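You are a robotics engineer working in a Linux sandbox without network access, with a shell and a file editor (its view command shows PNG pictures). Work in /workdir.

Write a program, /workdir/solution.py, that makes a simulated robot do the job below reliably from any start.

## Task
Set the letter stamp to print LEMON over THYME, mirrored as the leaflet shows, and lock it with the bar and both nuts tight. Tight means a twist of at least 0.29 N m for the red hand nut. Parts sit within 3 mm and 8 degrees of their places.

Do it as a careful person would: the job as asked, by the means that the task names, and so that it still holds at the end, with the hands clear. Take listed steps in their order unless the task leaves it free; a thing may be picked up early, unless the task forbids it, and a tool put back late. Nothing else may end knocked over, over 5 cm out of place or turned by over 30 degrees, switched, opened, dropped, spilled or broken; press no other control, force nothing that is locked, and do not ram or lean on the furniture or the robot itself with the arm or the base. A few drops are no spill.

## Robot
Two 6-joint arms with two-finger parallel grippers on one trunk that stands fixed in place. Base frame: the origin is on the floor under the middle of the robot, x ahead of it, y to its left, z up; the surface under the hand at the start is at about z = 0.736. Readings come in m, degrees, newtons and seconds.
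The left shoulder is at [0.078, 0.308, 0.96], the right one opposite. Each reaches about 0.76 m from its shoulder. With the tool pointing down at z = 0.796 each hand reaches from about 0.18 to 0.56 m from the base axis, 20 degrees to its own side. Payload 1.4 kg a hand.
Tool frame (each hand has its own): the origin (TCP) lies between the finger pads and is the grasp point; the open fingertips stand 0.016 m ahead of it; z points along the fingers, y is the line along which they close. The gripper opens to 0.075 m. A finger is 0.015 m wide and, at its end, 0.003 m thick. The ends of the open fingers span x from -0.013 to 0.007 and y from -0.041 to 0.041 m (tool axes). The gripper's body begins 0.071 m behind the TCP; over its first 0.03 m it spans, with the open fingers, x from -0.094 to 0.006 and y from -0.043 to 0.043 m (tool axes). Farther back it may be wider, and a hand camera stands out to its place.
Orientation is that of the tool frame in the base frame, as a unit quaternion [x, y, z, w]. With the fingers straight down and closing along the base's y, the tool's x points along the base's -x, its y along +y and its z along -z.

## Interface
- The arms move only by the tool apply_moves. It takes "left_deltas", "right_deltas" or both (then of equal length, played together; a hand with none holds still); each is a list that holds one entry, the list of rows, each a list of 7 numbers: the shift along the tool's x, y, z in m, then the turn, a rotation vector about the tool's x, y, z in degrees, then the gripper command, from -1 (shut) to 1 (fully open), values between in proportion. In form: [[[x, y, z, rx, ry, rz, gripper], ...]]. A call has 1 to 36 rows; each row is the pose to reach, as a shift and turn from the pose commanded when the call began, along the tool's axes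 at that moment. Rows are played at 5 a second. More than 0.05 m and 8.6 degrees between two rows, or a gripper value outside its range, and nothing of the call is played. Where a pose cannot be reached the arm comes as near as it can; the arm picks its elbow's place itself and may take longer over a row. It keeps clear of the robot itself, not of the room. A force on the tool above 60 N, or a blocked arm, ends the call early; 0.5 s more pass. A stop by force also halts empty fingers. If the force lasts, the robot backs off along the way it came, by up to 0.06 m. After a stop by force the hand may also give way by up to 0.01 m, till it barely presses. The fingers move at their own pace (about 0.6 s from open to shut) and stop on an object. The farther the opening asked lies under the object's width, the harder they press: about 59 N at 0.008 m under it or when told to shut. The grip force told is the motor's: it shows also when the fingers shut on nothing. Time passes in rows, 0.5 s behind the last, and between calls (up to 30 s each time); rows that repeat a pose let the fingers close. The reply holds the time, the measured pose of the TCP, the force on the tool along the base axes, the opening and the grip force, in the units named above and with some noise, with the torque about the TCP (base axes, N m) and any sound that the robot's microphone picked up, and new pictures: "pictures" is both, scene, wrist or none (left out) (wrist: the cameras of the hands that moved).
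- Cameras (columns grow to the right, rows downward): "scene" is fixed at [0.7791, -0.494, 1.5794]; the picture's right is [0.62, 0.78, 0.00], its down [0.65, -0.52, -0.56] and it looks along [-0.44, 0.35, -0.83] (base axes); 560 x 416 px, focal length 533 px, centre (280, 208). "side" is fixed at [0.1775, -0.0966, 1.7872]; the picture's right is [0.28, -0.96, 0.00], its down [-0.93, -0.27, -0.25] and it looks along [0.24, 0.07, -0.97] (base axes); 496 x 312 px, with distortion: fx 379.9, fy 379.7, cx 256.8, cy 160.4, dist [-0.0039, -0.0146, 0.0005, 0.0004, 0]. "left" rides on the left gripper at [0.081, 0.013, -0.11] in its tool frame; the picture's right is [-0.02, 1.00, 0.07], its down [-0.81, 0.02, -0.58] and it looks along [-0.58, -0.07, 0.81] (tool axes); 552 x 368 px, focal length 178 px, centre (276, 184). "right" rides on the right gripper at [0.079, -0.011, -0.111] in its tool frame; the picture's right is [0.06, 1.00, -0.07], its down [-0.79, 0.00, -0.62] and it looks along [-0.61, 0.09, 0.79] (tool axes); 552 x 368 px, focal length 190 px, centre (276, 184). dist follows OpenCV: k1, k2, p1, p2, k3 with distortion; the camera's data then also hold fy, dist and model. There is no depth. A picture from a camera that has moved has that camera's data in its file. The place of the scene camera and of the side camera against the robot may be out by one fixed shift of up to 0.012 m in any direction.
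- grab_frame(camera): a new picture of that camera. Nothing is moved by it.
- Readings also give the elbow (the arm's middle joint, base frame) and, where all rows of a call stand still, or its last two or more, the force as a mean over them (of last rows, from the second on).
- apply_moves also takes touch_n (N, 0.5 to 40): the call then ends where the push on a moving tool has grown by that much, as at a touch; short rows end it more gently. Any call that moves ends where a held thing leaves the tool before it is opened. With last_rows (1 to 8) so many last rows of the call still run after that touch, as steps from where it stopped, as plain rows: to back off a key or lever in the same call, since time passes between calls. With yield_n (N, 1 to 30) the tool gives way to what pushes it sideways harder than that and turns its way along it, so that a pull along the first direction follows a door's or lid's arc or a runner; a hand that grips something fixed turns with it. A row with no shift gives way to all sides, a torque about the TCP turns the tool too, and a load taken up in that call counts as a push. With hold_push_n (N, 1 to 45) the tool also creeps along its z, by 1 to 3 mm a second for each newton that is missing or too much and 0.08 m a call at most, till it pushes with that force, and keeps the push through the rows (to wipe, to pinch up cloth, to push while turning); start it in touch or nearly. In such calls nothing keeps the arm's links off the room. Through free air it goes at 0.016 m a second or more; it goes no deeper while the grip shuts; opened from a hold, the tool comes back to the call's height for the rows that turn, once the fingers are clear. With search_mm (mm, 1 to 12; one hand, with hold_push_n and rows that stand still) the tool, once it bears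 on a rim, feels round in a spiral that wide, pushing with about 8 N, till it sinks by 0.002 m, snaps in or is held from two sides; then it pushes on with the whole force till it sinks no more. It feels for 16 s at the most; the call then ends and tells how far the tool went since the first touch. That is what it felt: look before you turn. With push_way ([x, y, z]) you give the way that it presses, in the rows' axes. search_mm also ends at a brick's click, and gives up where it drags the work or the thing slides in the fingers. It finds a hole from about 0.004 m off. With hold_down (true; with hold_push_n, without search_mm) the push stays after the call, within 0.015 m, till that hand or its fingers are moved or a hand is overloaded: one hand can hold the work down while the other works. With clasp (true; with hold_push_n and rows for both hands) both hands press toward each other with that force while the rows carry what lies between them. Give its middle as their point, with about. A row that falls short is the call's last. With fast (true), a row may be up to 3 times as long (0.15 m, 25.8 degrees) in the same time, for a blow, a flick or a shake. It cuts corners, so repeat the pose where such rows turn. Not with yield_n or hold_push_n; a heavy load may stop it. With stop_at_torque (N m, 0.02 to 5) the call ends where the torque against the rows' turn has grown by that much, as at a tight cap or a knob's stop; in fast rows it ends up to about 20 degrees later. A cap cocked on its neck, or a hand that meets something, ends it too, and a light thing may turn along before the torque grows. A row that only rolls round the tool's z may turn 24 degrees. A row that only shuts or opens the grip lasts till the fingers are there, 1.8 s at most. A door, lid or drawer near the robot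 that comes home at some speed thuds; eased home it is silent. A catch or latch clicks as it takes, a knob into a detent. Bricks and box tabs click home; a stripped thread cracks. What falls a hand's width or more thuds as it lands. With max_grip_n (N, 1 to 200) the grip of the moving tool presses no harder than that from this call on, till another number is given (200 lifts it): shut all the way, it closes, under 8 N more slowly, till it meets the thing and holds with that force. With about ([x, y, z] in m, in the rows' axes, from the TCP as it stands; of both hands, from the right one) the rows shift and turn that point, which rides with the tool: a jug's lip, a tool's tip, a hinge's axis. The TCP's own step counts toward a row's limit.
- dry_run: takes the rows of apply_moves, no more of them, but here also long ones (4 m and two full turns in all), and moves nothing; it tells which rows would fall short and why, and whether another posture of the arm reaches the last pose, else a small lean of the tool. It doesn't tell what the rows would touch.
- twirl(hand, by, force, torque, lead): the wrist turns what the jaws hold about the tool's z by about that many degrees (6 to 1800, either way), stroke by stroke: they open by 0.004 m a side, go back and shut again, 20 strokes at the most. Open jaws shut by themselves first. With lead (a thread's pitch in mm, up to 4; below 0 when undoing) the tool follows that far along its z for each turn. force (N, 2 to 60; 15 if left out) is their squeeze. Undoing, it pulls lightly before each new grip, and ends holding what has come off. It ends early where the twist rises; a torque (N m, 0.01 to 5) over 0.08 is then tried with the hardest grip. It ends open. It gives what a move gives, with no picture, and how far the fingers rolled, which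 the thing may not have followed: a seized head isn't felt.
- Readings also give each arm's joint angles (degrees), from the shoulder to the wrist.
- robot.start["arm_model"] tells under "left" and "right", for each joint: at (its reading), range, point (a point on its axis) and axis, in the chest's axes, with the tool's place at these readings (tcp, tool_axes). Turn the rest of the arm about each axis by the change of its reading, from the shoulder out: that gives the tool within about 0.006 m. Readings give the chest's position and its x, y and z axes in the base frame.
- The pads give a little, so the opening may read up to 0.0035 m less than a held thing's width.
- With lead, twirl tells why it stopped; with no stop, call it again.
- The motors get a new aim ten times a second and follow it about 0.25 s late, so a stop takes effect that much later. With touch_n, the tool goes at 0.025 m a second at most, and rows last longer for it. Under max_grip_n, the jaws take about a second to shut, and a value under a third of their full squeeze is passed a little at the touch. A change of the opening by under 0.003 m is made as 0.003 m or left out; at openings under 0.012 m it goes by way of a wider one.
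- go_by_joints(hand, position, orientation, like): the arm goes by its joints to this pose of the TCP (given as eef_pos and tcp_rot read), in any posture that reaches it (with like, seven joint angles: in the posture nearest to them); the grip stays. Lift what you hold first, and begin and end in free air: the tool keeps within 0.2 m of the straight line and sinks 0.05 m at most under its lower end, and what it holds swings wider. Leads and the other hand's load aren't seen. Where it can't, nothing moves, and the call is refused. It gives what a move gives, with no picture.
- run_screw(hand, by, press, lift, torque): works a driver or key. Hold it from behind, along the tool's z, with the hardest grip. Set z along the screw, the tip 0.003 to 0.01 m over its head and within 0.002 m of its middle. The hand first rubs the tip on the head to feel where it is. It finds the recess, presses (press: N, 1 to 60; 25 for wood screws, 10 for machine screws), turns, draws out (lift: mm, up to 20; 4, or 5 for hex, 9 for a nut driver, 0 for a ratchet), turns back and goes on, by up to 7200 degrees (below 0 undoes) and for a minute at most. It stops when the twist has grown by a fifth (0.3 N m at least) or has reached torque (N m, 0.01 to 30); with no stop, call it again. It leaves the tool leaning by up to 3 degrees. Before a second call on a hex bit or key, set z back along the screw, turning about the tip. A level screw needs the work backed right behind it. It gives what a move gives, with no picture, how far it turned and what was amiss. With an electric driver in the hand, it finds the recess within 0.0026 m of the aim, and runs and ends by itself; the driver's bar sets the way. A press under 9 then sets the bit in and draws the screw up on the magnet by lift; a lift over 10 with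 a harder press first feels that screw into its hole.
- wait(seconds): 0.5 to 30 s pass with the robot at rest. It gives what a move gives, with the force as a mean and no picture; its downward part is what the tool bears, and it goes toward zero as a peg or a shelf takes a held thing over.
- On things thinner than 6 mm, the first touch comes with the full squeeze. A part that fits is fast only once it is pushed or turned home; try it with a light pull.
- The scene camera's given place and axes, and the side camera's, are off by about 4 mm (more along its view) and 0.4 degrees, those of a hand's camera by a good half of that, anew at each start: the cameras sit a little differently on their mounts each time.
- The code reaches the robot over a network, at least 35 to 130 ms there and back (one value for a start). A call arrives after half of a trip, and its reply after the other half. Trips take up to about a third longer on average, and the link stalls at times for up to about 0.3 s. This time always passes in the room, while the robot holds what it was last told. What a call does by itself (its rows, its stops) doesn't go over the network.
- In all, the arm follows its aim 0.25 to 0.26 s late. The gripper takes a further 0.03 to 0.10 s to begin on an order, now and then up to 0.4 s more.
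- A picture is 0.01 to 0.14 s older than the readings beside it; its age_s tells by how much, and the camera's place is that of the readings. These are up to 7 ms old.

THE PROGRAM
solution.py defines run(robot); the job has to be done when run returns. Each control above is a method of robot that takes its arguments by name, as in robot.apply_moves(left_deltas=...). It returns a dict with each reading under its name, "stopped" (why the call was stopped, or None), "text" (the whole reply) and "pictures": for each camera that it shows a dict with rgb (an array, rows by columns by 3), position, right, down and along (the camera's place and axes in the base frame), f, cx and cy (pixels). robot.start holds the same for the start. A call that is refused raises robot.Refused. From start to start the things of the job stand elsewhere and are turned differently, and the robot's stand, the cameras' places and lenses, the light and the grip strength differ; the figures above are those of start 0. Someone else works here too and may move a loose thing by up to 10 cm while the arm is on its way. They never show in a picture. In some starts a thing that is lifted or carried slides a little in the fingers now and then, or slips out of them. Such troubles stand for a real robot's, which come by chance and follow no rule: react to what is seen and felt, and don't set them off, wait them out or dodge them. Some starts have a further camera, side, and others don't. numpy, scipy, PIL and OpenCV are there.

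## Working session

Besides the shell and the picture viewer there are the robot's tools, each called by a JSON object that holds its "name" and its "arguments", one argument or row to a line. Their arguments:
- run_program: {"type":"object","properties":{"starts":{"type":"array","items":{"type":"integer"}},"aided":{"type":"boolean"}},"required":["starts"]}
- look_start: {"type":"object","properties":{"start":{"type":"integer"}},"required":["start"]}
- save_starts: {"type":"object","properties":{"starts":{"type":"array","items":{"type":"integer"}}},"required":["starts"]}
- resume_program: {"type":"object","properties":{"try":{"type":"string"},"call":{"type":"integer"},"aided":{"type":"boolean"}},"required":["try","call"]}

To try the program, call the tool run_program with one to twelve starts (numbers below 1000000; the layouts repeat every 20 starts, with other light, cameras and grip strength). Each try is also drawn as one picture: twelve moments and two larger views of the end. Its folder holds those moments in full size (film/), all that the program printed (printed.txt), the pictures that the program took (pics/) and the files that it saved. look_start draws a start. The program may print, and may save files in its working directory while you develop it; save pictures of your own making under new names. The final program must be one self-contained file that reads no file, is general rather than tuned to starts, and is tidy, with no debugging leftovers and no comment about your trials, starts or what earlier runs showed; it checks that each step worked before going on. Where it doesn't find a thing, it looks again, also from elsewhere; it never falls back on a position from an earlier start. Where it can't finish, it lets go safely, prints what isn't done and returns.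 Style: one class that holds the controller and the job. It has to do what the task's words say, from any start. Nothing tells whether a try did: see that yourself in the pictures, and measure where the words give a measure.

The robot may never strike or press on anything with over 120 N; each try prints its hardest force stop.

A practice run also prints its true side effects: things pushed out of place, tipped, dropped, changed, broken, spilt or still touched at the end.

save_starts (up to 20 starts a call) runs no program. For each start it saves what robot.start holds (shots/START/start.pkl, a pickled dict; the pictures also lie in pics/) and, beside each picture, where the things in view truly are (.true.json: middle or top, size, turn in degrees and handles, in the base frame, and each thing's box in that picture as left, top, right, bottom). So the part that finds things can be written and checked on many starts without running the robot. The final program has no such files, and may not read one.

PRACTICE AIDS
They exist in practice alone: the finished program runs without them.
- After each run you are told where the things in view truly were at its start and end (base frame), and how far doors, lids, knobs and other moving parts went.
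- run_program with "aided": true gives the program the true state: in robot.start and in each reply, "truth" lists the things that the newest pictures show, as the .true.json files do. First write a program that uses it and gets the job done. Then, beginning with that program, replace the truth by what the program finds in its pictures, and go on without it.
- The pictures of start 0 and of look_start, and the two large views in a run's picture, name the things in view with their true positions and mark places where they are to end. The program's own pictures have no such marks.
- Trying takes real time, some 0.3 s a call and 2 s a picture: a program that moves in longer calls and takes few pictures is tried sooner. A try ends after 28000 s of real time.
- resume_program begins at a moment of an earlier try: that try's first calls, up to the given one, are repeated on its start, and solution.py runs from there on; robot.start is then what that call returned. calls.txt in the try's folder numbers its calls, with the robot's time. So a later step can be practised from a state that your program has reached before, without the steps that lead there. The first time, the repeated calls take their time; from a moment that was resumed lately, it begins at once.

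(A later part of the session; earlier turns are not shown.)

```bash
cd /workdir && wc -l src/* && cat src/p1_geom.py src/p2_shapes.py
```

```text
  106 src/p1_geom.py
  122 src/p2_shapes.py
  308 src/p3_vision.py
  129 src/p4_plan.py
  195 src/p5_job.py
  269 src/p6_look.py
  148 src/p7_plan.py
  314 src/p8_do.py
 1591 total
"""Sets the letter stamp: two rows of type, the lock bar and both hand nuts.

Lengths are in metres and angles in degrees; the parts' shapes are in millimetres at nominal size.
"""
from functools import lru_cache
from itertools import product
from types import SimpleNamespace

import cv2
import numpy as np
from scipy import ndimage
from scipy.optimize import least_squares
from scipy.spatial.transform import Rotation

# ---------------------------------------------------------------- poses


def turn(axis, angle):
    """Turn about axis 0, 1 or 2 as a 4x4 pose; an array of angles gives an array of poses."""
    angle = np.radians(angle)
    i, j = (axis + 1) % 3, (axis + 2) % 3
    pose = np.tile(np.eye(4), np.shape(angle) + (1, 1))
    pose[..., i, i] = pose[..., j, j] = np.cos(angle)
    pose[..., j, i] = np.sin(angle)
    pose[..., i, j] = -np.sin(angle)
    return pose


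def shift(x=0.0, y=0.0, z=0.0):
    """Shift as a 4x4 pose; arrays give an array of poses."""
    offset = np.stack(np.broadcast_arrays(x, y, z), -1)
    pose = np.tile(np.eye(4), offset.shape[:-1] + (1, 1))
    pose[..., :3, 3] = offset
    return pose


def from_vector(vector):
    """Pose from a shift and a rotation vector."""
    pose = np.eye(4)
    pose[:3, 3] = vector[:3]
    pose[:3, :3] = cv2.Rodrigues(np.radians(np.asarray(vector[3:6], float)))[0]
    return pose


def to_vector(pose):
    """Shift and rotation vector of a pose."""
    spin = Rotation.from_matrix(pose[..., :3, :3]).as_rotvec(degrees=True)
    return np.concatenate([pose[..., :3, 3], spin], -1)


def apply(pose, points):
    return np.asarray(points) @ pose[:3, :3].T + pose[:3, 3]


def heading(vector):
    return np.degrees(np.arctan2(vector[1], vector[0]))


def wrap(angle, period=360.0):
    return (angle + period / 2) % period - period / 2


inv = np.linalg.inv
norm = np.linalg.norm
DOWN = turn(1, 180)

# ---------------------------------------------------------------- the arms

HANDS = ("left", "right")
ARM_BASE = {"left": np.array([0.06, 0.3, 0.96]), "right": np.array([0.06, -0.3, 0.96])}
SHOULDER, UPPER_ARM, FOREARM, WRIST, TOOL = 0.02, 0.264, (0.245, 0.06), 0.074, (0.044, 0.1663)
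JOINT_LOW = np.array([-100, -60, 24, -84, 20, -114])
JOINT_HIGH = np.array([100, 112, 168, 85, 160, 114])


def forward(hand, joints):
    """Tool poses for joint angles, both arms counted with the signs of the right one."""
    q = np.moveaxis(np.asarray(joints, float), -1, 0)
    return (shift(*ARM_BASE[hand]) @ turn(2, q[0]) @ shift(SHOULDER) @ turn(1, q[1])
            @ shift(z=UPPER_ARM) @ turn(1, q[2] - 90) @ shift(FOREARM[0], 0, FOREARM[1])
            @ turn(1, q[3] - 90) @ shift(z=-WRIST) @ turn(0, 90 - q[4]) @ turn(2, -q[5])
            @ shift(-TOOL[0], 0, -TOOL[1]) @ DOWN)


def inverse(hand, poses):
    """Joint angles for tool poses; out of reach, the elbow comes out straight."""
    x, y, z, tcp = (np.moveaxis(poses[..., :3, k], -1, 0) for k in range(4))
    wrist = [tcp[k] - TOOL[1] * z[k] - TOOL[0] * x[k] - ARM_BASE[hand][k] for k in range(3)]
    swing = np.arctan2(wrist[1], wrist[0])
    c, s = np.cos(swing), np.sin(swing)
    pitch = np.arctan2(-z[0] * c - z[1] * s, -z[2])
    lean = np.arcsin(np.clip(z[0] * s - z[1] * c, -1, 1))
    ahead = np.array([c * np.cos(pitch), s * np.cos(pitch), -np.sin(pitch)])
    roll = np.arctan2((y * ahead).sum(0), -(x * ahead).sum(0))
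    out = np.hypot(wrist[0], wrist[1]) + WRIST * np.sin(pitch) - SHOULDER
    up = wrist[2] + WRIST * np.cos(pitch)
    lower = np.hypot(*FOREARM)
    bend = np.arccos(np.clip((out**2 + up**2 - UPPER_ARM**2 - lower**2) / (2 * UPPER_ARM * lower), -1, 1))
    shoulder = np.arctan2(out, up) - np.arctan2(lower * np.sin(bend), UPPER_ARM + lower * np.cos(bend))
    elbow = bend + np.arctan2(FOREARM[1], FOREARM[0])
    return np.degrees(np.stack([swing, shoulder, elbow, pitch - shoulder - elbow + np.pi, lean + np.pi / 2, roll], -1))


def within_limits(joints):
    return ((joints > JOINT_LOW) & (joints < JOINT_HIGH)).all(-1)


# ---------------------------------------------------------------- the parts' shapes

MM = 0.001
PLATE, STUD, POCKET_DEPTH, PITCH, ROW, STUD_X = 32.0, 17.0, 8.0, 16.5, 17.0, 72.0
FOOT, STEM, STEM_SIZE = 8.0, 30.5, (13.6, 15.8)
SIZE = {"block": (13.6, 24.0, 33.0), "nut": (25.2, 25.2, 13.0), "bar": (167.6, 16.2, 8.0),
        "stamp": (180.0, 80.0, PLATE)}
MAT = 4.0
ROWS = {"LEMON": ROW, "THYME": -ROW}
SYMMETRY = {"nut": 60, "bar": 180, "stamp": 180, "O": 180, "N": 180, "H": 180, "?": 180}

# Name and place on the stamp of each part, in the leaflet's order; mirrored, the words run from right to left.
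SEATS = ([(letter, (2 - k) * PITCH, y, PLATE - POCKET_DEPTH) for word, y in ROWS.items() for k, letter in enumerate(word)]
         + [("bar", 0.0, 0.0, PLATE)] + [("nut", x, 0.0, PLATE + SIZE["bar"][2]) for x in (STUD_X, -STUD_X)])


def rectangle(length, width, x=0.0, y=0.0):
    return np.array([(1, 1), (-1, 1), (-1, -1), (1, -1)]) * [length / 2, width / 2] + [x, y]


def circle(radius, x=0.0, count=12):
    angle = np.linspace(0, 2 * np.pi, count, endpoint=False)
    return np.stack([x + radius * np.cos(angle), radius * np.sin(angle)], 1)


# The strokes of each letter as it prints; the type carries their mirror image.
STROKES = {
    "L": [[(-1, 1), (-1, -1), (0.9, -1)]],
    "E": [[(1, 1), (-1, 1), (-1, -1), (1, -1)], [(-1, 0), (0.5, 0)]],
    "M": [[(-1, -1), (-1, 1), (0, -0.3), (1, 1), (1, -1)]],
    "O": [circle(1.0)[np.arange(13) % 12]],
    "N": [[(-1, -1), (-1, 1), (1, -1), (1, 1)]],
    "T": [[(-1, 1), (1, 1)], [(0, 1), (0, -1)]],
    "H": [[(-1, 1), (-1, -1)], [(1, 1), (1, -1)], [(-1, 0), (1, 0)]],
    "Y": [[(-1, 1), (0, -0.1), (1, 1)], [(0, -0.1), (0, -1)]],
    "A": [[(-1, -1), (0, 1), (1, -1)], [(-0.7, -0.4), (0.7, -0.4)]],
    "R": [[(-1, -1), (-1, 1), (0.6, 1), (1, 0.5), (0.6, 0), (-1, 0)], [(0, 0), (1, -1)]],
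}
LETTER_SPAN, STROKE_WIDTH, STROKE_END = (4.25, 5.65), 1.9, 0.6


def letter_outlines(letter):
    outlines = []
    for line in STROKES.get(letter, STROKES["O"]):
        points = np.array(line) * LETTER_SPAN * [-1, 1]
            stroke = rectangle(norm(b - a) + 2 * STROKE_END, STROKE_WIDTH)
            outlines.append(stroke @ turn(2, heading(b - a))[:2, :2].T + (a + b) / 2)
    return outlines


# Colours against the table's, in linear light.
COLOUR = {"cream": (1.0, 1.0, 1.0), "ink": (0.08, 0.06, 0.07), "wood": (0.12, 0.06, 0.05), "steel": (1.0, 1.1, 1.7),
          "brass": (0.9, 0.5, 0.06), "red": (0.8, 0.08, 0.1), "hole": (0.06, 0.04, 0.04), "rim": (0.25, 0.2, 0.2)}

# Least and most that a part's red and blue may be against its green, as logarithms.
TINT = {"block": [(-0.35, -0.95), (0.65, 0.25)], "nut": [(1.1, -3), (5, 2)], "bar": [(-0.2, -4), (1.3, -0.7)],
        "stamp": [(-1, -1), (1, 1)]}


def layers_of(name):
    """A part as layers from the bottom up: outlines, lower and upper height, material."""
    length, width, height = SIZE[kind_of(name)]
    if name == "stamp":
        pockets = [rectangle(14.6, 25.0, k * PITCH, y) for k in range(-2, 3) for y in ROWS.values()]
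        plate, floor = [rectangle(172.0, 72.0)], PLATE - POCKET_DEPTH
        return [([rectangle(length, width)], 0, floor, "wood"), (plate, floor, PLATE, "rim"),
                (plate, PLATE, PLATE, "steel"), (pockets, PLATE, PLATE, "hole")]
    if name == "bar":
        outline = rectangle(length - 8, width - 8).repeat(3, 0) + circle(4.2) @ turn(2, -15)[:2, :2]
        return [([outline], 0, height, "brass"), ([circle(3.5, x) for x in (-STUD_X, STUD_X)], height, height, "hole")]
    if name == "nut":
        lobes = circle(12.75 - 1.25 * np.cos(np.arange(36) * np.pi / 3), count=36)
        return [([circle(8.0)], 0, 3, "red"), ([lobes], 3, height, "red"), ([circle(3.5)], height, height, "hole")]
    return [([rectangle(length, width)], 0, FOOT, "cream"), ([rectangle(*STEM_SIZE)], FOOT, STEM, "cream"),
            (letter_outlines(name), STEM, height, "ink")]


def kind_of(name):
    """Blocks are named by their letter, or "?" while it is unread; other parts by their kind."""
    return name if name in SIZE else "block"


def build_shape(layers, scale):
    """Flat faces of a stack of layers; faces of one material that look the same way share a shade."""
    faces, shades = [], {}
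    for outlines, low, high, material in layers:
        for outline in outlines if high > low else ():
            for a, b in zip(outline, np.roll(outline, -1, 0)):
                normal = np.array([b[1] - a[1], a[0] - b[0], 0]) / norm(b - a)
                way = "top" if material == "ink" else round(heading(normal) / 90) % 4
                faces.append(([(*a, low), (*b, low), (*b, high), (*a, high)], normal, (material, way), (low + high) / 2))
        for outline in outlines:
            faces.append(([(*p, high) for p in outline], (0, 0, 1), (material, "top"), (low + high) / 2))
            if low == 0:
                faces.append(([(*p, low) for p in outline], (0, 0, -1), (material, "bottom"), high / 2))
    corners, normals, keys, levels = zip(*faces)
    shade = np.array([shades.setdefault(key, len(shades)) for key in keys])
    points, first = np.concatenate(corners) * scale * MM, np.cumsum([0] + [len(c) for c in corners])
    colours = np.array([np.multiply(COLOUR[material], 1.0 if way == "top" else 0.55) for material, way in shades])
    return SimpleNamespace(points=points, first=first, normals=np.array(normals, float), shade=shade, colours=colours,
                           offsets=(points[first[:-1]] * normals).sum(1), levels=np.array(levels) * scale * MM)


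@lru_cache(maxsize=None)
def shape_of(name, scale, fitted=()):
    """Shape of a part, with the parts (name, x, y, z) that have been fitted to it."""
    stack = {}
    for part, x, y, z in ((name, 0, 0, 0),) + fitted:
        for outlines, low, high, material in layers_of(part):
            low, high = (max(h + z, PLATE) if z else h for h in (low, high))
            stack.setdefault((low, high, material), []).extend(outline + [x, y] for outline in outlines)
    return build_shape([(outlines, *key) for key, outlines in stack.items()], scale)


def finger_corners(side, opening):
    """Corners of one wedge-shaped finger in the tool frame."""
    sections = [(16, -5, 6, 3), (0, -18, 7, 6), (-67, -70, 15, 28)]
    return np.array([(x * MM, side * (opening / 2 + y * MM), z * MM)
                     for z, back, front, thick in sections for x in (back, front) for y in (0, thick)])
```

```bash
cd /workdir && cat src/p3_vision.py src/p4_plan.py
```

```text
# ---------------------------------------------------------------- pictures

LINEAR_LIGHT = ((np.arange(256) / 255) ** 2.2).astype(np.float32)


def blur(image, sigma):
    return cv2.GaussianBlur(image, (0, 0), sigma).reshape(image.shape)


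def disc(radius):
    return cv2.getStructuringElement(cv2.MORPH_ELLIPSE, (2 * radius + 1,) * 2)


def masked_blur(image, mask, sigma, elsewhere=None):
    """Local mean of a colour image over the pixels of the mask alone."""
    weight = mask.astype(np.float32)[..., None]
    return (blur(image * weight, sigma) + 0.01 * (image if elsewhere is None else elsewhere)) / (blur(weight, sigma) + 0.01)


def fill_in(image, mask, sigma):
    """The colours under the mask, carried out over the whole image."""
    overall = image[mask].mean(0) if mask.any() else image.mean((0, 1))
    return masked_blur(image, mask, sigma, masked_blur(image, mask, 3 * sigma, overall))


def correlation(a, b):
    if len(a) < 8:
        return 0.0
    a, b = a - a.mean(), b - b.mean()
    return float(a @ b / (norm(a) * norm(b) + 1e-9))


def camera_pose(picture):
    u, _, v = np.linalg.svd(np.array([picture["right"], picture["down"], picture["along"]]).T)
    pose = shift(*picture["position"])
    pose[:3, :3] = u @ v
    return pose


def make_view(picture, pose):
    """A picture in linear light, with its lens, its pose and the mask of what is not hidden."""
    lens = np.array([[picture["f"], 0, picture["cx"] - 0.5], [0, picture["f"], picture["cy"] - 0.5], [0, 0, 1]])
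    light = blur(LINEAR_LIGHT[np.asarray(picture["rgb"])], 0.7)
    return SimpleNamespace(light=light, lens=lens, pose=pose, clear=np.ones(light.shape[:2], np.uint8))


def shrink(view, factor):
    if factor == 1:
        return view
    light = blur(view.light, 0.75 * factor)[::factor, ::factor]
    clear = cv2.erode(view.clear, disc(factor))[::factor, ::factor]
    return SimpleNamespace(light=light, clear=clear, pose=view.pose, lens=view.lens / [[factor], [factor], [1]])


def project(lens, points):
    """Pixels of points that are given in the camera's frame."""
    return (points / np.maximum(points[..., 2:], 0.005))[..., :2] * lens[0, 0] + lens[:2, 2]


def hide(view, corners):
    """Takes a convex body out of a view's mask."""
    hull = cv2.convexHull(np.round(project(view.lens, apply(inv(view.pose), corners))).astype(np.int32))
    cv2.fillConvexPoly(view.clear, hull, 0)
    cv2.polylines(view.clear, [hull], True, 0, 3)


def render(shape, pose, lens, size, fine):
    """Number of the face (from 1) at each pixel, on a grid `fine` times finer; pose is in the camera's frame."""
    eye = inv(pose)[:3, 3]
    corners = np.round(((project(lens, apply(pose, shape.points)) + 0.5) * fine - 0.5) * 16).astype(np.int32)
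    image = np.zeros((size[1] * fine, size[0] * fine), np.uint16)
    order = np.argsort(-abs(shape.levels - eye[2]), kind="stable")
    for k in order[(shape.normals @ eye > shape.offsets)[order]]:
        cv2.fillPoly(image, [corners[shape.first[k]:shape.first[k + 1]]], int(k) + 1, shift=4)
    return image


def compare(view, shape, pose, softness):
    """Renders a shape at a pose and compares it with the picture; None where too little of it is in view.

    The background is carried in from around the shape, and each shade gets the colour that suits the picture
    best. `slopes` tells how the rendering changes as the shape moves, bright areas bleed and edges soften.
    """
    pose = inv(view.pose) @ pose
    points = apply(pose, shape.points)
    corners = project(view.lens, points)
    low = np.maximum(corners.min(0).astype(int) - 8, 0)
    high = np.minimum(corners.max(0).astype(int) + 9, view.clear.shape[::-1])
    if (high - low).min() < 14 or points[:, 2].min() < 0.02:
        return None
    size, window = tuple((high - low).tolist()), np.s_[low[1]:high[1], low[0]:high[0]]
    light, clear, lens = view.light[window], view.clear[window] > 0, view.lens.copy()
    lens[:2, 2] -= low
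    fine = 7 if size[0] * size[1] < 10000 else 5
    faces = render(shape, pose, lens, size, fine)
    shades = np.append(0, shape.shade + 1).astype(np.uint8).take(faces)
    cover = np.dstack([cv2.resize(cv2.inRange(shades, k, k), size, interpolation=cv2.INTER_AREA)
                       for k in range(len(shape.colours) + 1)])
    near = cv2.dilate((cover[..., 0] < 200).astype(np.uint8), disc(2)) > 0
    used = near & clear
    if used.sum() < 40:
        return None

    cover = blur(cover.astype(np.float32) / 255, softness**0.5)
    behind = fill_in(light, clear & ~near, 1.5)
    gain = 1 / (np.maximum(masked_blur(light, clear, 3.0).mean(2, keepdims=True), 0.3 * light[used].mean()) + 0.003)
    known, largest = cover[..., :1] * behind, 1 + cover[..., 1:].sum((0, 1)).argmax()
    pure = cv2.erode(((cover[..., largest] > 0.9) & clear).astype(np.uint8), disc(1)) > 0
    if pure.sum() > 150:
        known = known + cover[..., [largest]] * (fill_in(light, pure, 3.0) - light[pure].mean(0))
    share, rest = (cover[..., 1:] * gain)[used], ((light - known) * gain)[used]
    ridge = 0.01 * gain.mean()**2
    colours = np.linalg.solve(share.T @ share + ridge * np.eye(share.shape[1]), share.T @ rest + ridge * light[used].mean(0))
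    dark = shape.colours.max(1) < 0.3
    body = np.average(colours[~dark], 0, share.sum(0)[~dark] + 1e-6).clip(0.001)
    colours[dark] = np.minimum(colours[dark], 0.35 * body.max())
    model = known + cover[..., 1:] @ np.maximum(colours, 0).astype(np.float32)
    error, contrast = (((image - masked_blur(image, used, 2.0)) * gain)[used] for image in (light - model, light - behind))

    face = faces[fine // 2::fine, fine // 2::fine].astype(int) - 1
    rays = np.dstack([*np.meshgrid(*map(np.arange, size)), np.ones(face.shape)]) @ inv(lens).T
    facing = np.minimum((rays * (shape.normals @ pose[:3, :3].T)[face]).sum(2), -1e-6)
    depth = np.where(face >= 0, (shape.offsets - shape.normals @ inv(pose)[:3, 3])[face] / facing, np.inf)
    depth = cv2.erode(depth.clip(points[:, 2].min(), points[:, 2].max()), disc(2))[used][:, None, None]
    rays = rays[used][:, None]
    across, down = ((cv2.Scharr(model, -1, *way, scale=1 / 32) * gain)[used] for way in ((1, 0), (0, 1)))
    push = np.dstack([-across, -down, across * rays[..., 0] + down * rays[..., 1]]) * lens[0, 0] / depth
    twist = np.cross(rays * depth - pose[:3, 3], push)
    slopes = np.dstack([push @ view.pose[:3, :3].T * MM, np.radians(twist @ view.pose[:3, :3].T),
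                        np.hypot(across, down), (cv2.Laplacian(model, -1) * gain)[used]])
    marks = used & (cover[..., 1:][..., dark].sum(2) > 0.05) & (cover[..., 0] < 0.15)
    detail = correlation(light[marks].sum(1), model[marks].sum(1))
    compare.debug = (light, model, used)  #dev
    return SimpleNamespace(error=error, contrast=contrast, slopes=slopes.reshape(-1, 8), seen=used.sum() / near.sum(),
                           detail=detail, tint=np.log(body[::2] / body[1]))


def fit(view, shape, guess, spread, stages=(1,), steps=7):
    """Moves a shape until its rendering matches the picture, which is first shrunk by each factor of `stages`.

    `spread` is how far the guess may be off, in mm and degrees along the axes of the view's frame. The result
    holds the pose, the share of the local contrast that it explains, and how firmly the picture fixes the pose.
    """
    result = SimpleNamespace(pose=guess, score=0.0, firmness=np.zeros((6, 6)), seen=0.0, detail=0.0, tint=np.zeros(2))
    prior, moved = np.diag(np.append(1 / np.square(spread), [0, 0])), np.zeros(8)
    for factor in stages:
        small, softness = shrink(view, factor), 0.9
        for _ in range(steps * factor):
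            match = compare(small, shape, result.pose, softness)
            if match is None:
                result.score = 0.0
                break
            misfit = (match.error**2).mean(1)
            weight = np.repeat(1 / (1 + misfit / (8 * misfit.mean() + 1e-9)), 3) / (30 * misfit.mean() + 1e-4)
            normal = match.slopes.T @ (match.slopes * weight[:, None]) + np.diag([0] * 6 + [10, 10])
            step = np.linalg.solve(normal + prior, match.slopes.T @ (match.error.ravel() * weight) - prior @ moved)
            moved += step
            softness = np.clip(softness + 2 * step[7], 0.45, 1.6)
            result.pose = (shift(*guess[:3, 3]) @ from_vector(moved[:6] * [MM, MM, MM, 1, 1, 1])
                           @ shift(*-guess[:3, 3]) @ guess)
            unexplained = match.error.ravel() - match.slopes[:, 6:] @ step[6:].clip(-0.25, 0.25)
            result.score = max(0.0, 1 - (unexplained**2).sum() / ((match.contrast**2).sum() + 1e-9))
            result.firmness = normal[:6, :6] - normal[:6, 6:] @ inv(normal[6:, 6:]) @ normal[6:, :6]
            result.seen, result.detail, result.tint = match.seen, match.detail, match.tint
            result.debug = compare.debug  #dev
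            if step[:6] @ result.firmness @ step[:6] < 0.1 / factor:
                break
    return result


def plan_view(view, centre, reach, cell):
    """The picture laid on the level plane through `centre`: colours, mask and the place of each cell."""
    steps = np.arange(-round(reach / cell), round(reach / cell) + 1) * cell
    places = np.dstack(np.meshgrid(steps, -steps) + (np.zeros((len(steps),) * 2),)) + centre
    pixels = project(view.lens, apply(inv(view.pose), places)).astype(np.float32)
    light = cv2.remap(view.light, pixels, None, cv2.INTER_LINEAR, borderMode=cv2.BORDER_REPLICATE)
    return light + 0.002, cv2.remap(view.clear, pixels, None, cv2.INTER_NEAREST) > 0, places


def plan_sketch(shape, pose, centre, eye, count, cell):
    """What plan_view would show of a shape on the bare table, seen from `eye`."""
    offset = (eye - centre) / cell
    lens = np.array([[offset[2], 0, count + offset[0]], [0, offset[2], count - offset[1]], [0, 0, 1]])
    size = (2 * count + 1,) * 2
    faces = render(shape, inv(shift(*eye) @ turn(0, 180)) @ pose, lens, size, 4)
    colours = np.vstack([(0.9, 0.9, 0.9), shape.colours[shape.shade]]).astype(np.float32)
    return blur(cv2.resize(colours.take(faces, 0), size, interpolation=cv2.INTER_AREA), 0.9)


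def peaks(scores, least, radius, count):
    rows, columns = np.nonzero((scores > least) & (scores == cv2.dilate(scores, disc(radius))))
    return sorted(zip(rows, columns), key=lambda at: -scores[at])[:count]


def seek(view, shape, poses, height, reach, cell, count=1):
    """Rough poses: each of `poses` is slid over the level plane at `height`, by up to `reach`."""
    def features(light, clear):
        tone = np.log(light) @ np.float32([[0, 1, 0], [0.6, -1, -1], [0, 0, 1]])
        return (tone - masked_blur(tone, clear, 4.0)) * clear[..., None]

    centre = np.array([*poses[0][:2, 3], height])
    half = int(norm(shape.points[:, :2], axis=1).max() / cell) + 7
    light, clear, places = plan_view(view, centre, reach + half * cell, cell)
    image, scores = features(light, clear), []
    for pose in poses:
        sketch = plan_sketch(shape, pose, centre, view.pose[:3, 3], half, cell)
        pattern = features(sketch, np.ones(sketch.shape[:2], bool))
        covered = cv2.dilate((abs(sketch - 0.9).max(2) > 0.05).astype(np.float32), disc(4))
        energy = cv2.matchTemplate((image**2).sum(2) + 0.02, covered, cv2.TM_CCORR)
        scores.append(cv2.matchTemplate(image, pattern, cv2.TM_CCORR) / np.sqrt(energy) / norm(pattern))
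    best, scores = np.argmax(scores, 0), np.max(scores, 0)
    return [(scores[at], shift(*places[half:, half:][at] - centre) @ poses[best[at]]) for at in peaks(scores, 0.25, 5, count)]


@lru_cache(maxsize=None)
def letter_patterns():
    """Every letter at every turn, as seen from straight above."""
    keys = list(product(STROKES, range(0, 360, 12)))
    top = np.array([0, 0, SIZE["block"][2] * MM])
    patterns = np.sqrt([plan_sketch(shape_of(letter, 1.0), turn(2, yaw), top, top * 100, 8, MM).mean(2)[disc(8) > 0]
                        for letter, yaw in keys])
    patterns -= patterns.mean(1, keepdims=True)
    return keys, patterns / norm(patterns, axis=1, keepdims=True)


def seek_letters(view, centre, reach, scale):
    """For each spot round `centre` (on the table) that looks like an upright block, its likeliest letters and poses."""
    rise = np.array([0, 0, (STEM + 1) * scale * MM])
    light, clear, places = plan_view(view, centre + rise, reach + 0.01, scale * MM)
    grey = np.sqrt(light.mean(2))
    strokes = blur(1 - grey / cv2.morphologyEx(grey, cv2.MORPH_CLOSE, disc(5)), 3.0)
    sight = places - view.pose[:3, 3]
    steep = norm(sight[..., :2], axis=2) < -1.6 * sight[..., 2]
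    inside = cv2.erode(clear.astype(np.uint8), disc(8), borderValue=0) > 0
    rows, columns = np.nonzero((strokes > 0.035) & steep & inside)
    windows = np.lib.stride_tricks.sliding_window_view(grey, (17, 17))[rows - 8, columns - 8][:, disc(8) > 0]
    windows = windows - windows.mean(1, keepdims=True)
    keys, patterns = letter_patterns()
    match = (windows / (norm(windows, axis=1, keepdims=True) + 1e-6)) @ patterns.T
    scores, index = np.zeros(grey.shape, np.float32), np.zeros(grey.shape, int)
    scores[rows, columns], index[rows, columns] = match.max(1), np.arange(len(rows))
    spots = []
    for row, column in peaks(scores, 0.6, 8, 25):
        around = np.s_[row - 3:row + 4, column - 3:column + 4]
        local = match[index[around].ravel()] * (scores[around].reshape(-1, 1) > 0)
        by_turn = local.max(0).reshape(len(STROKES), -1)
        by_turn = (by_turn * (by_turn >= ndimage.maximum_filter1d(by_turn, 5, mode="wrap"))).ravel()
        spots.append([(keys[k][0], shift(*places[around].reshape(-1, 3)[local[:, k].argmax()] - rise) @ turn(2, keys[k][1]))
                      for k in np.argsort(-by_turn)[:4] if by_turn[k] > by_turn.max() - 0.15])
    return spots


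def lying_poses(centre, scale):
    """A block that has fallen on either of its sides at `centre`, at every turn."""
    length, width, height = np.multiply(SIZE["block"], scale * MM)
    sides = [shift(-height / 2, 0, length / 2) @ turn(1, 90), shift(0, height / 2, 0.55 * width) @ turn(0, 100)]
    return [shift(*centre) @ turn(2, np.arange(0, 360, 15)) @ side for side in sides]


def sight(view, kind, centre, reach, scale):
    """All upright blocks, lying blocks ("?"), nuts or bars that a picture shows within `reach` of a point under them."""
    def guesses(poses, height, cell):
        found = seek(view, shape_of(kind, scale), poses, centre[2] + height * scale * MM, reach, cell, 4)
        return [[(kind, pose)] for likeness, pose in found if likeness > 0.5]

    if kind == "block":
        spots = seek_letters(view, centre, reach, scale)
    elif kind == "?":
        spots = [spot for poses in lying_poses(centre, scale) for spot in guesses(poses, SIZE["block"][0], 0.0015)]
    else:
        step, cell = (15, 0.0015) if kind == "nut" else (5, 0.003)
        spots = guesses(shift(*centre) @ turn(2, np.arange(0, SYMMETRY[kind], step)), SIZE[kind][2], cell)
    sightings = []
    for spot in spots:
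        matches = []
        for name, pose in spot:
            matches.append(match_part(view, name, scale, pose, (6, 6, 4, 2, 2, 10), (3, 1) if kind == "bar" else (1,)))
            if matches[0].quality < 0.35:
                break
        sightings.append(max(matches, key=lambda match: match.quality))
    return [sighting for sighting in sightings if sighting.quality > 0.5]


def match_part(view, name, scale, guess, spread, stages=(1,), fitted=()):
    """A sighting: the fit of a named part, with its pose in the camera's frame and its quality from 0 to 1."""
    match = fit(view, shape_of(name, scale, fitted), guess, spread, stages)
    least, most = TINT[kind_of(name)]
    quality = match.score * (match.detail if name in STROKES or name == "bar" else 0.9)
    quality *= ((match.tint > least) & (match.tint < most)).all()
    return SimpleNamespace(name=name, view=view, scale=scale, local=inv(view.pose) @ match.pose, quality=quality, **vars(match))


def mosaic(views, centre, cell, measure):
    """Median over the views of a measure that is taken on the logarithm of their plan views, and the cells' places."""
    plans = []
    for view in views:
        light, clear, places = plan_view(view, centre, 0.5, cell)
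        ahead, values = apply(inv(view.pose), places), np.atleast_3d(measure(np.log(light)))
        clear = (cv2.erode(clear.astype(np.uint8), disc(2)) > 0) & (norm(ahead, axis=2) < 0.48) & (ahead[..., 2] > 0.05)
        plans.append(np.ma.masked_array(values, np.broadcast_to(~clear[..., None], values.shape)))
    return np.ma.median(np.ma.stack(plans), 0).filled(0).squeeze(), places


def standing_out(tone):
    """How much each cell differs from its surroundings; straight edges don't count."""
    levels = (255 + 40 * tone).clip(0, 255).astype(np.uint8)
    return blur(cv2.absdiff(levels, cv2.medianBlur(levels, 15)).max(2) / 40, 1.0).clip(0, 1)

# ---------------------------------------------------------------- arm errors and planning

# How far the readings may be off: six joint zeros, sag of four joints (degrees), the camera's mount (mm, degrees).
ERROR_SPREAD = np.array([2, 2, 2, 3, 3, 3, 1, 1.5, 1.5, 1, 2.5, 2.5, 2.5, 0.25, 0.25, 0.25])
JOINT_FRICTION = np.array([0.03, 0.3, 0.0, 0.45, 0.5, 0.57])
VECTOR_UNIT = np.array([MM, MM, MM, 1, 1, 1])
PAD = 0.010
HAND_OUTLINE = np.array([(x, side * y, z) for side in (-1, 1) for x, y, z in (
    (-0.094, 0.047, -0.066), (-0.094, 0.047, -0.1), (0.015, 0.047, -0.066), (0.097, 0.027, -0.095), (0.097, 0.027, -0.125))])


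def joint_error(errors, joints):
    """True less read joint angles: a fixed part, and a part that grows with the lever of the arm's weight."""
    q = np.radians(np.moveaxis(joints, -1, 0))
    tool, forearm = -np.sin(q[1] + q[2] + q[3]), np.sin(q[1] + q[2] - 0.24)
    levers = [0 * tool, np.sin(q[1]) + 0.5 * forearm + 0.2 * tool - 1.2, forearm + 0.4 * tool - 1, tool, np.cos(q[4]), 0 * tool]
    return errors[:6] + np.stack(levers, -1) * np.pad(errors[6:10], 1)


def grid(*axes):
    return [axis.ravel() for axis in np.meshgrid(*axes, indexing="ij")]


def strain(joints):
    """Cost of a posture: it grows near the joints' ends and with a straight elbow, and is infinite beyond."""
    room = np.minimum(joints - JOINT_LOW, JOINT_HIGH - joints) / [10, 10, 30, 6, 20, 12]
    return np.where((room > 0).all(-1), (np.maximum(1 - room, 0)**2).sum(-1), np.inf)


def box_points(low, high, step):
    """Points on the faces of a box."""
    points = np.stack(grid(*(np.linspace(a, b, int((b - a) / step) + 2) for a, b in zip(low, high))), 1)
    return points[((points == low) | (points == high)).any(1)]


def gripper_points(opening):
    """Points on the fingers, the body and the camera of a hand, in its tool frame."""
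    parts = [box_points((-0.094, -0.047, -0.1), (0.012, 0.047, -0.066), 0.02),
             box_points((0.067, -0.027, -0.125), (0.097, 0.027, -0.095), 0.02)]
    for side in (-1, 1):
        tip, pad, root = finger_corners(side, opening).reshape(3, 4, 3)
        rings = np.concatenate([np.linspace(tip, pad, 3, endpoint=False), np.linspace(pad, root, 8)])
        parts += [rings.reshape(-1, 3), (rings[:, :2] + rings[:, 2:]).reshape(-1, 3) / 2]
    return np.concatenate(parts)


def lowest(poses, points):
    """Height of the lowest of the points that ride with each pose."""
    return (poses[..., 2, :3] @ points.T).min(-1) + poses[..., 2, 3]



def ease(count):
    """Shares of a way from 0 to 1, in steps that begin and end gently."""
    return (1 - np.cos(np.linspace(0, np.pi, count + 1))) / 2


def between(begin, end, shares):
    step = to_vector(inv(begin) @ end)
    return np.array([begin @ from_vector(share * step) for share in shares])


def carry_points(poses, points):
    """The points that ride with each of the poses."""
    return points @ np.swapaxes(poses[..., :3, :3], -1, -2) + poses[..., None, :3, 3]


def gap(points, pose, size):
    """Distance from points to a box that stands on the origin of `pose`; below zero inside it."""
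    beyond = abs(apply(inv(pose), points) - [0, 0, size[2] / 2]) - size / 2
    return norm(np.maximum(beyond, 0), axis=-1) + np.minimum(beyond.max(-1), 0)


def nearest_turn(name, pose, like):
    """Of the poses in which a part looks the same, the one that is turned most like another."""
    poses = pose @ turn(2, np.arange(0, 360, SYMMETRY.get(name, 360)))
    return poses[(poses[:, :3, :3] * like[:3, :3]).sum((1, 2)).argmax()]


def alike(thing, other, tolerance):
    """Whether two readings show the same part in about the same pose."""
    change = to_vector(inv(other.pose) @ nearest_turn(thing.name, thing.pose, other.pose))
    return thing.name == other.name and norm(change[:3]) < tolerance and norm(change[3:]) < 15


def dipped(scale, side, across, along, height, share=1.0, yaw=0.0):
    """Pose against its seat of a block that is tilted to dip one corner of its foot.

    The corner's place is given in mm from the pocket's corner under it: inward, and up from the rim.
    """
    corner = np.multiply([-SIZE["block"][0] / 2, side * SIZE["block"][1] / 2, 0], scale * MM)
    place = corner + np.multiply([across, -side * along, POCKET_DEPTH * scale + height], MM)
    return turn(2, yaw) @ shift(*place) @ turn(1, -18 * share) @ turn(0, -11 * side * share) @ shift(*-corner)


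def upright(hand, poses, roll=0.0):
    """Level poses in the same places, turned so that the wrist of a hand on a nut there is rolled that far."""
    level = turn(2, heading((poses[..., :3, 3] - ARM_BASE[hand]).T) - 90 - roll)
    level[..., :3, 3] = poses[..., :3, 3]
    return level


@lru_cache(maxsize=None)
def grips_of(kind, scale):
    """Ways to hold a part: the tool's poses in its frame, the widths held, and the costs of carrying and of fitting it so.

    A lean above zero tips the hand toward its camera.
    """
    leans, back = [-50, -40, -30, -20, -10, 0, 10, 20, 30, 38, 44, 49], 0
    if kind == "block":
        x, yaw, lean = grid([0], range(0, 360, 90), range(-90, 91, 10))
        z, back, width, cost = STEM - 6, np.where(yaw == 0, 0.006, 0.0), np.where(yaw % 180, *STEM_SIZE), 0 * x
        fitting = np.select([(yaw == 0) & (abs(lean - 20) <= 10), (yaw == 180) & (abs(lean) <= 20)],
                            [((lean - 17) / 15)**2, 0.7 + (lean / 20)**2], np.inf)
    elif kind == "nut":
        x, yaw, lean, back = grid([0], [90], leans, [0, 0.004, 0.008])
        z, width, cost = 9.5, SIZE["nut"][0] + 0 * x, (back / 0.003)**2
        fitting = np.where((lean == 0) & (back == 0), 0, np.inf)
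    elif kind == "bar":
        x, yaw, lean = grid([-55, -25, 0, 25, 55], [0], leans)
        z, width, cost = 7.5, SIZE["bar"][1] + 0 * x, abs(x) / 50
        fitting = np.where((x == 55) & (abs(lean - 10) <= 10), ((lean - 10) / 15)**2, np.inf)
    else:
        x, yaw, lean = grid([-STUD_X, STUD_X], [yaw for yaw in range(0, 360, 15) if abs(yaw % 180 - 90) <= 45], leans)
        z, width, cost = PLATE + 9, 5 + 0 * x, ((yaw % 180 - 90) / 25)**2
        fitting = cost
    poses = shift(x * scale * MM, 0, z * scale * MM) @ turn(2, yaw) @ shift(-back) @ turn(1, -lean) @ DOWN @ shift(z=-PAD)
    return SimpleNamespace(poses=poses, widths=width * scale * MM, carrying=cost, fitting=fitting)
```

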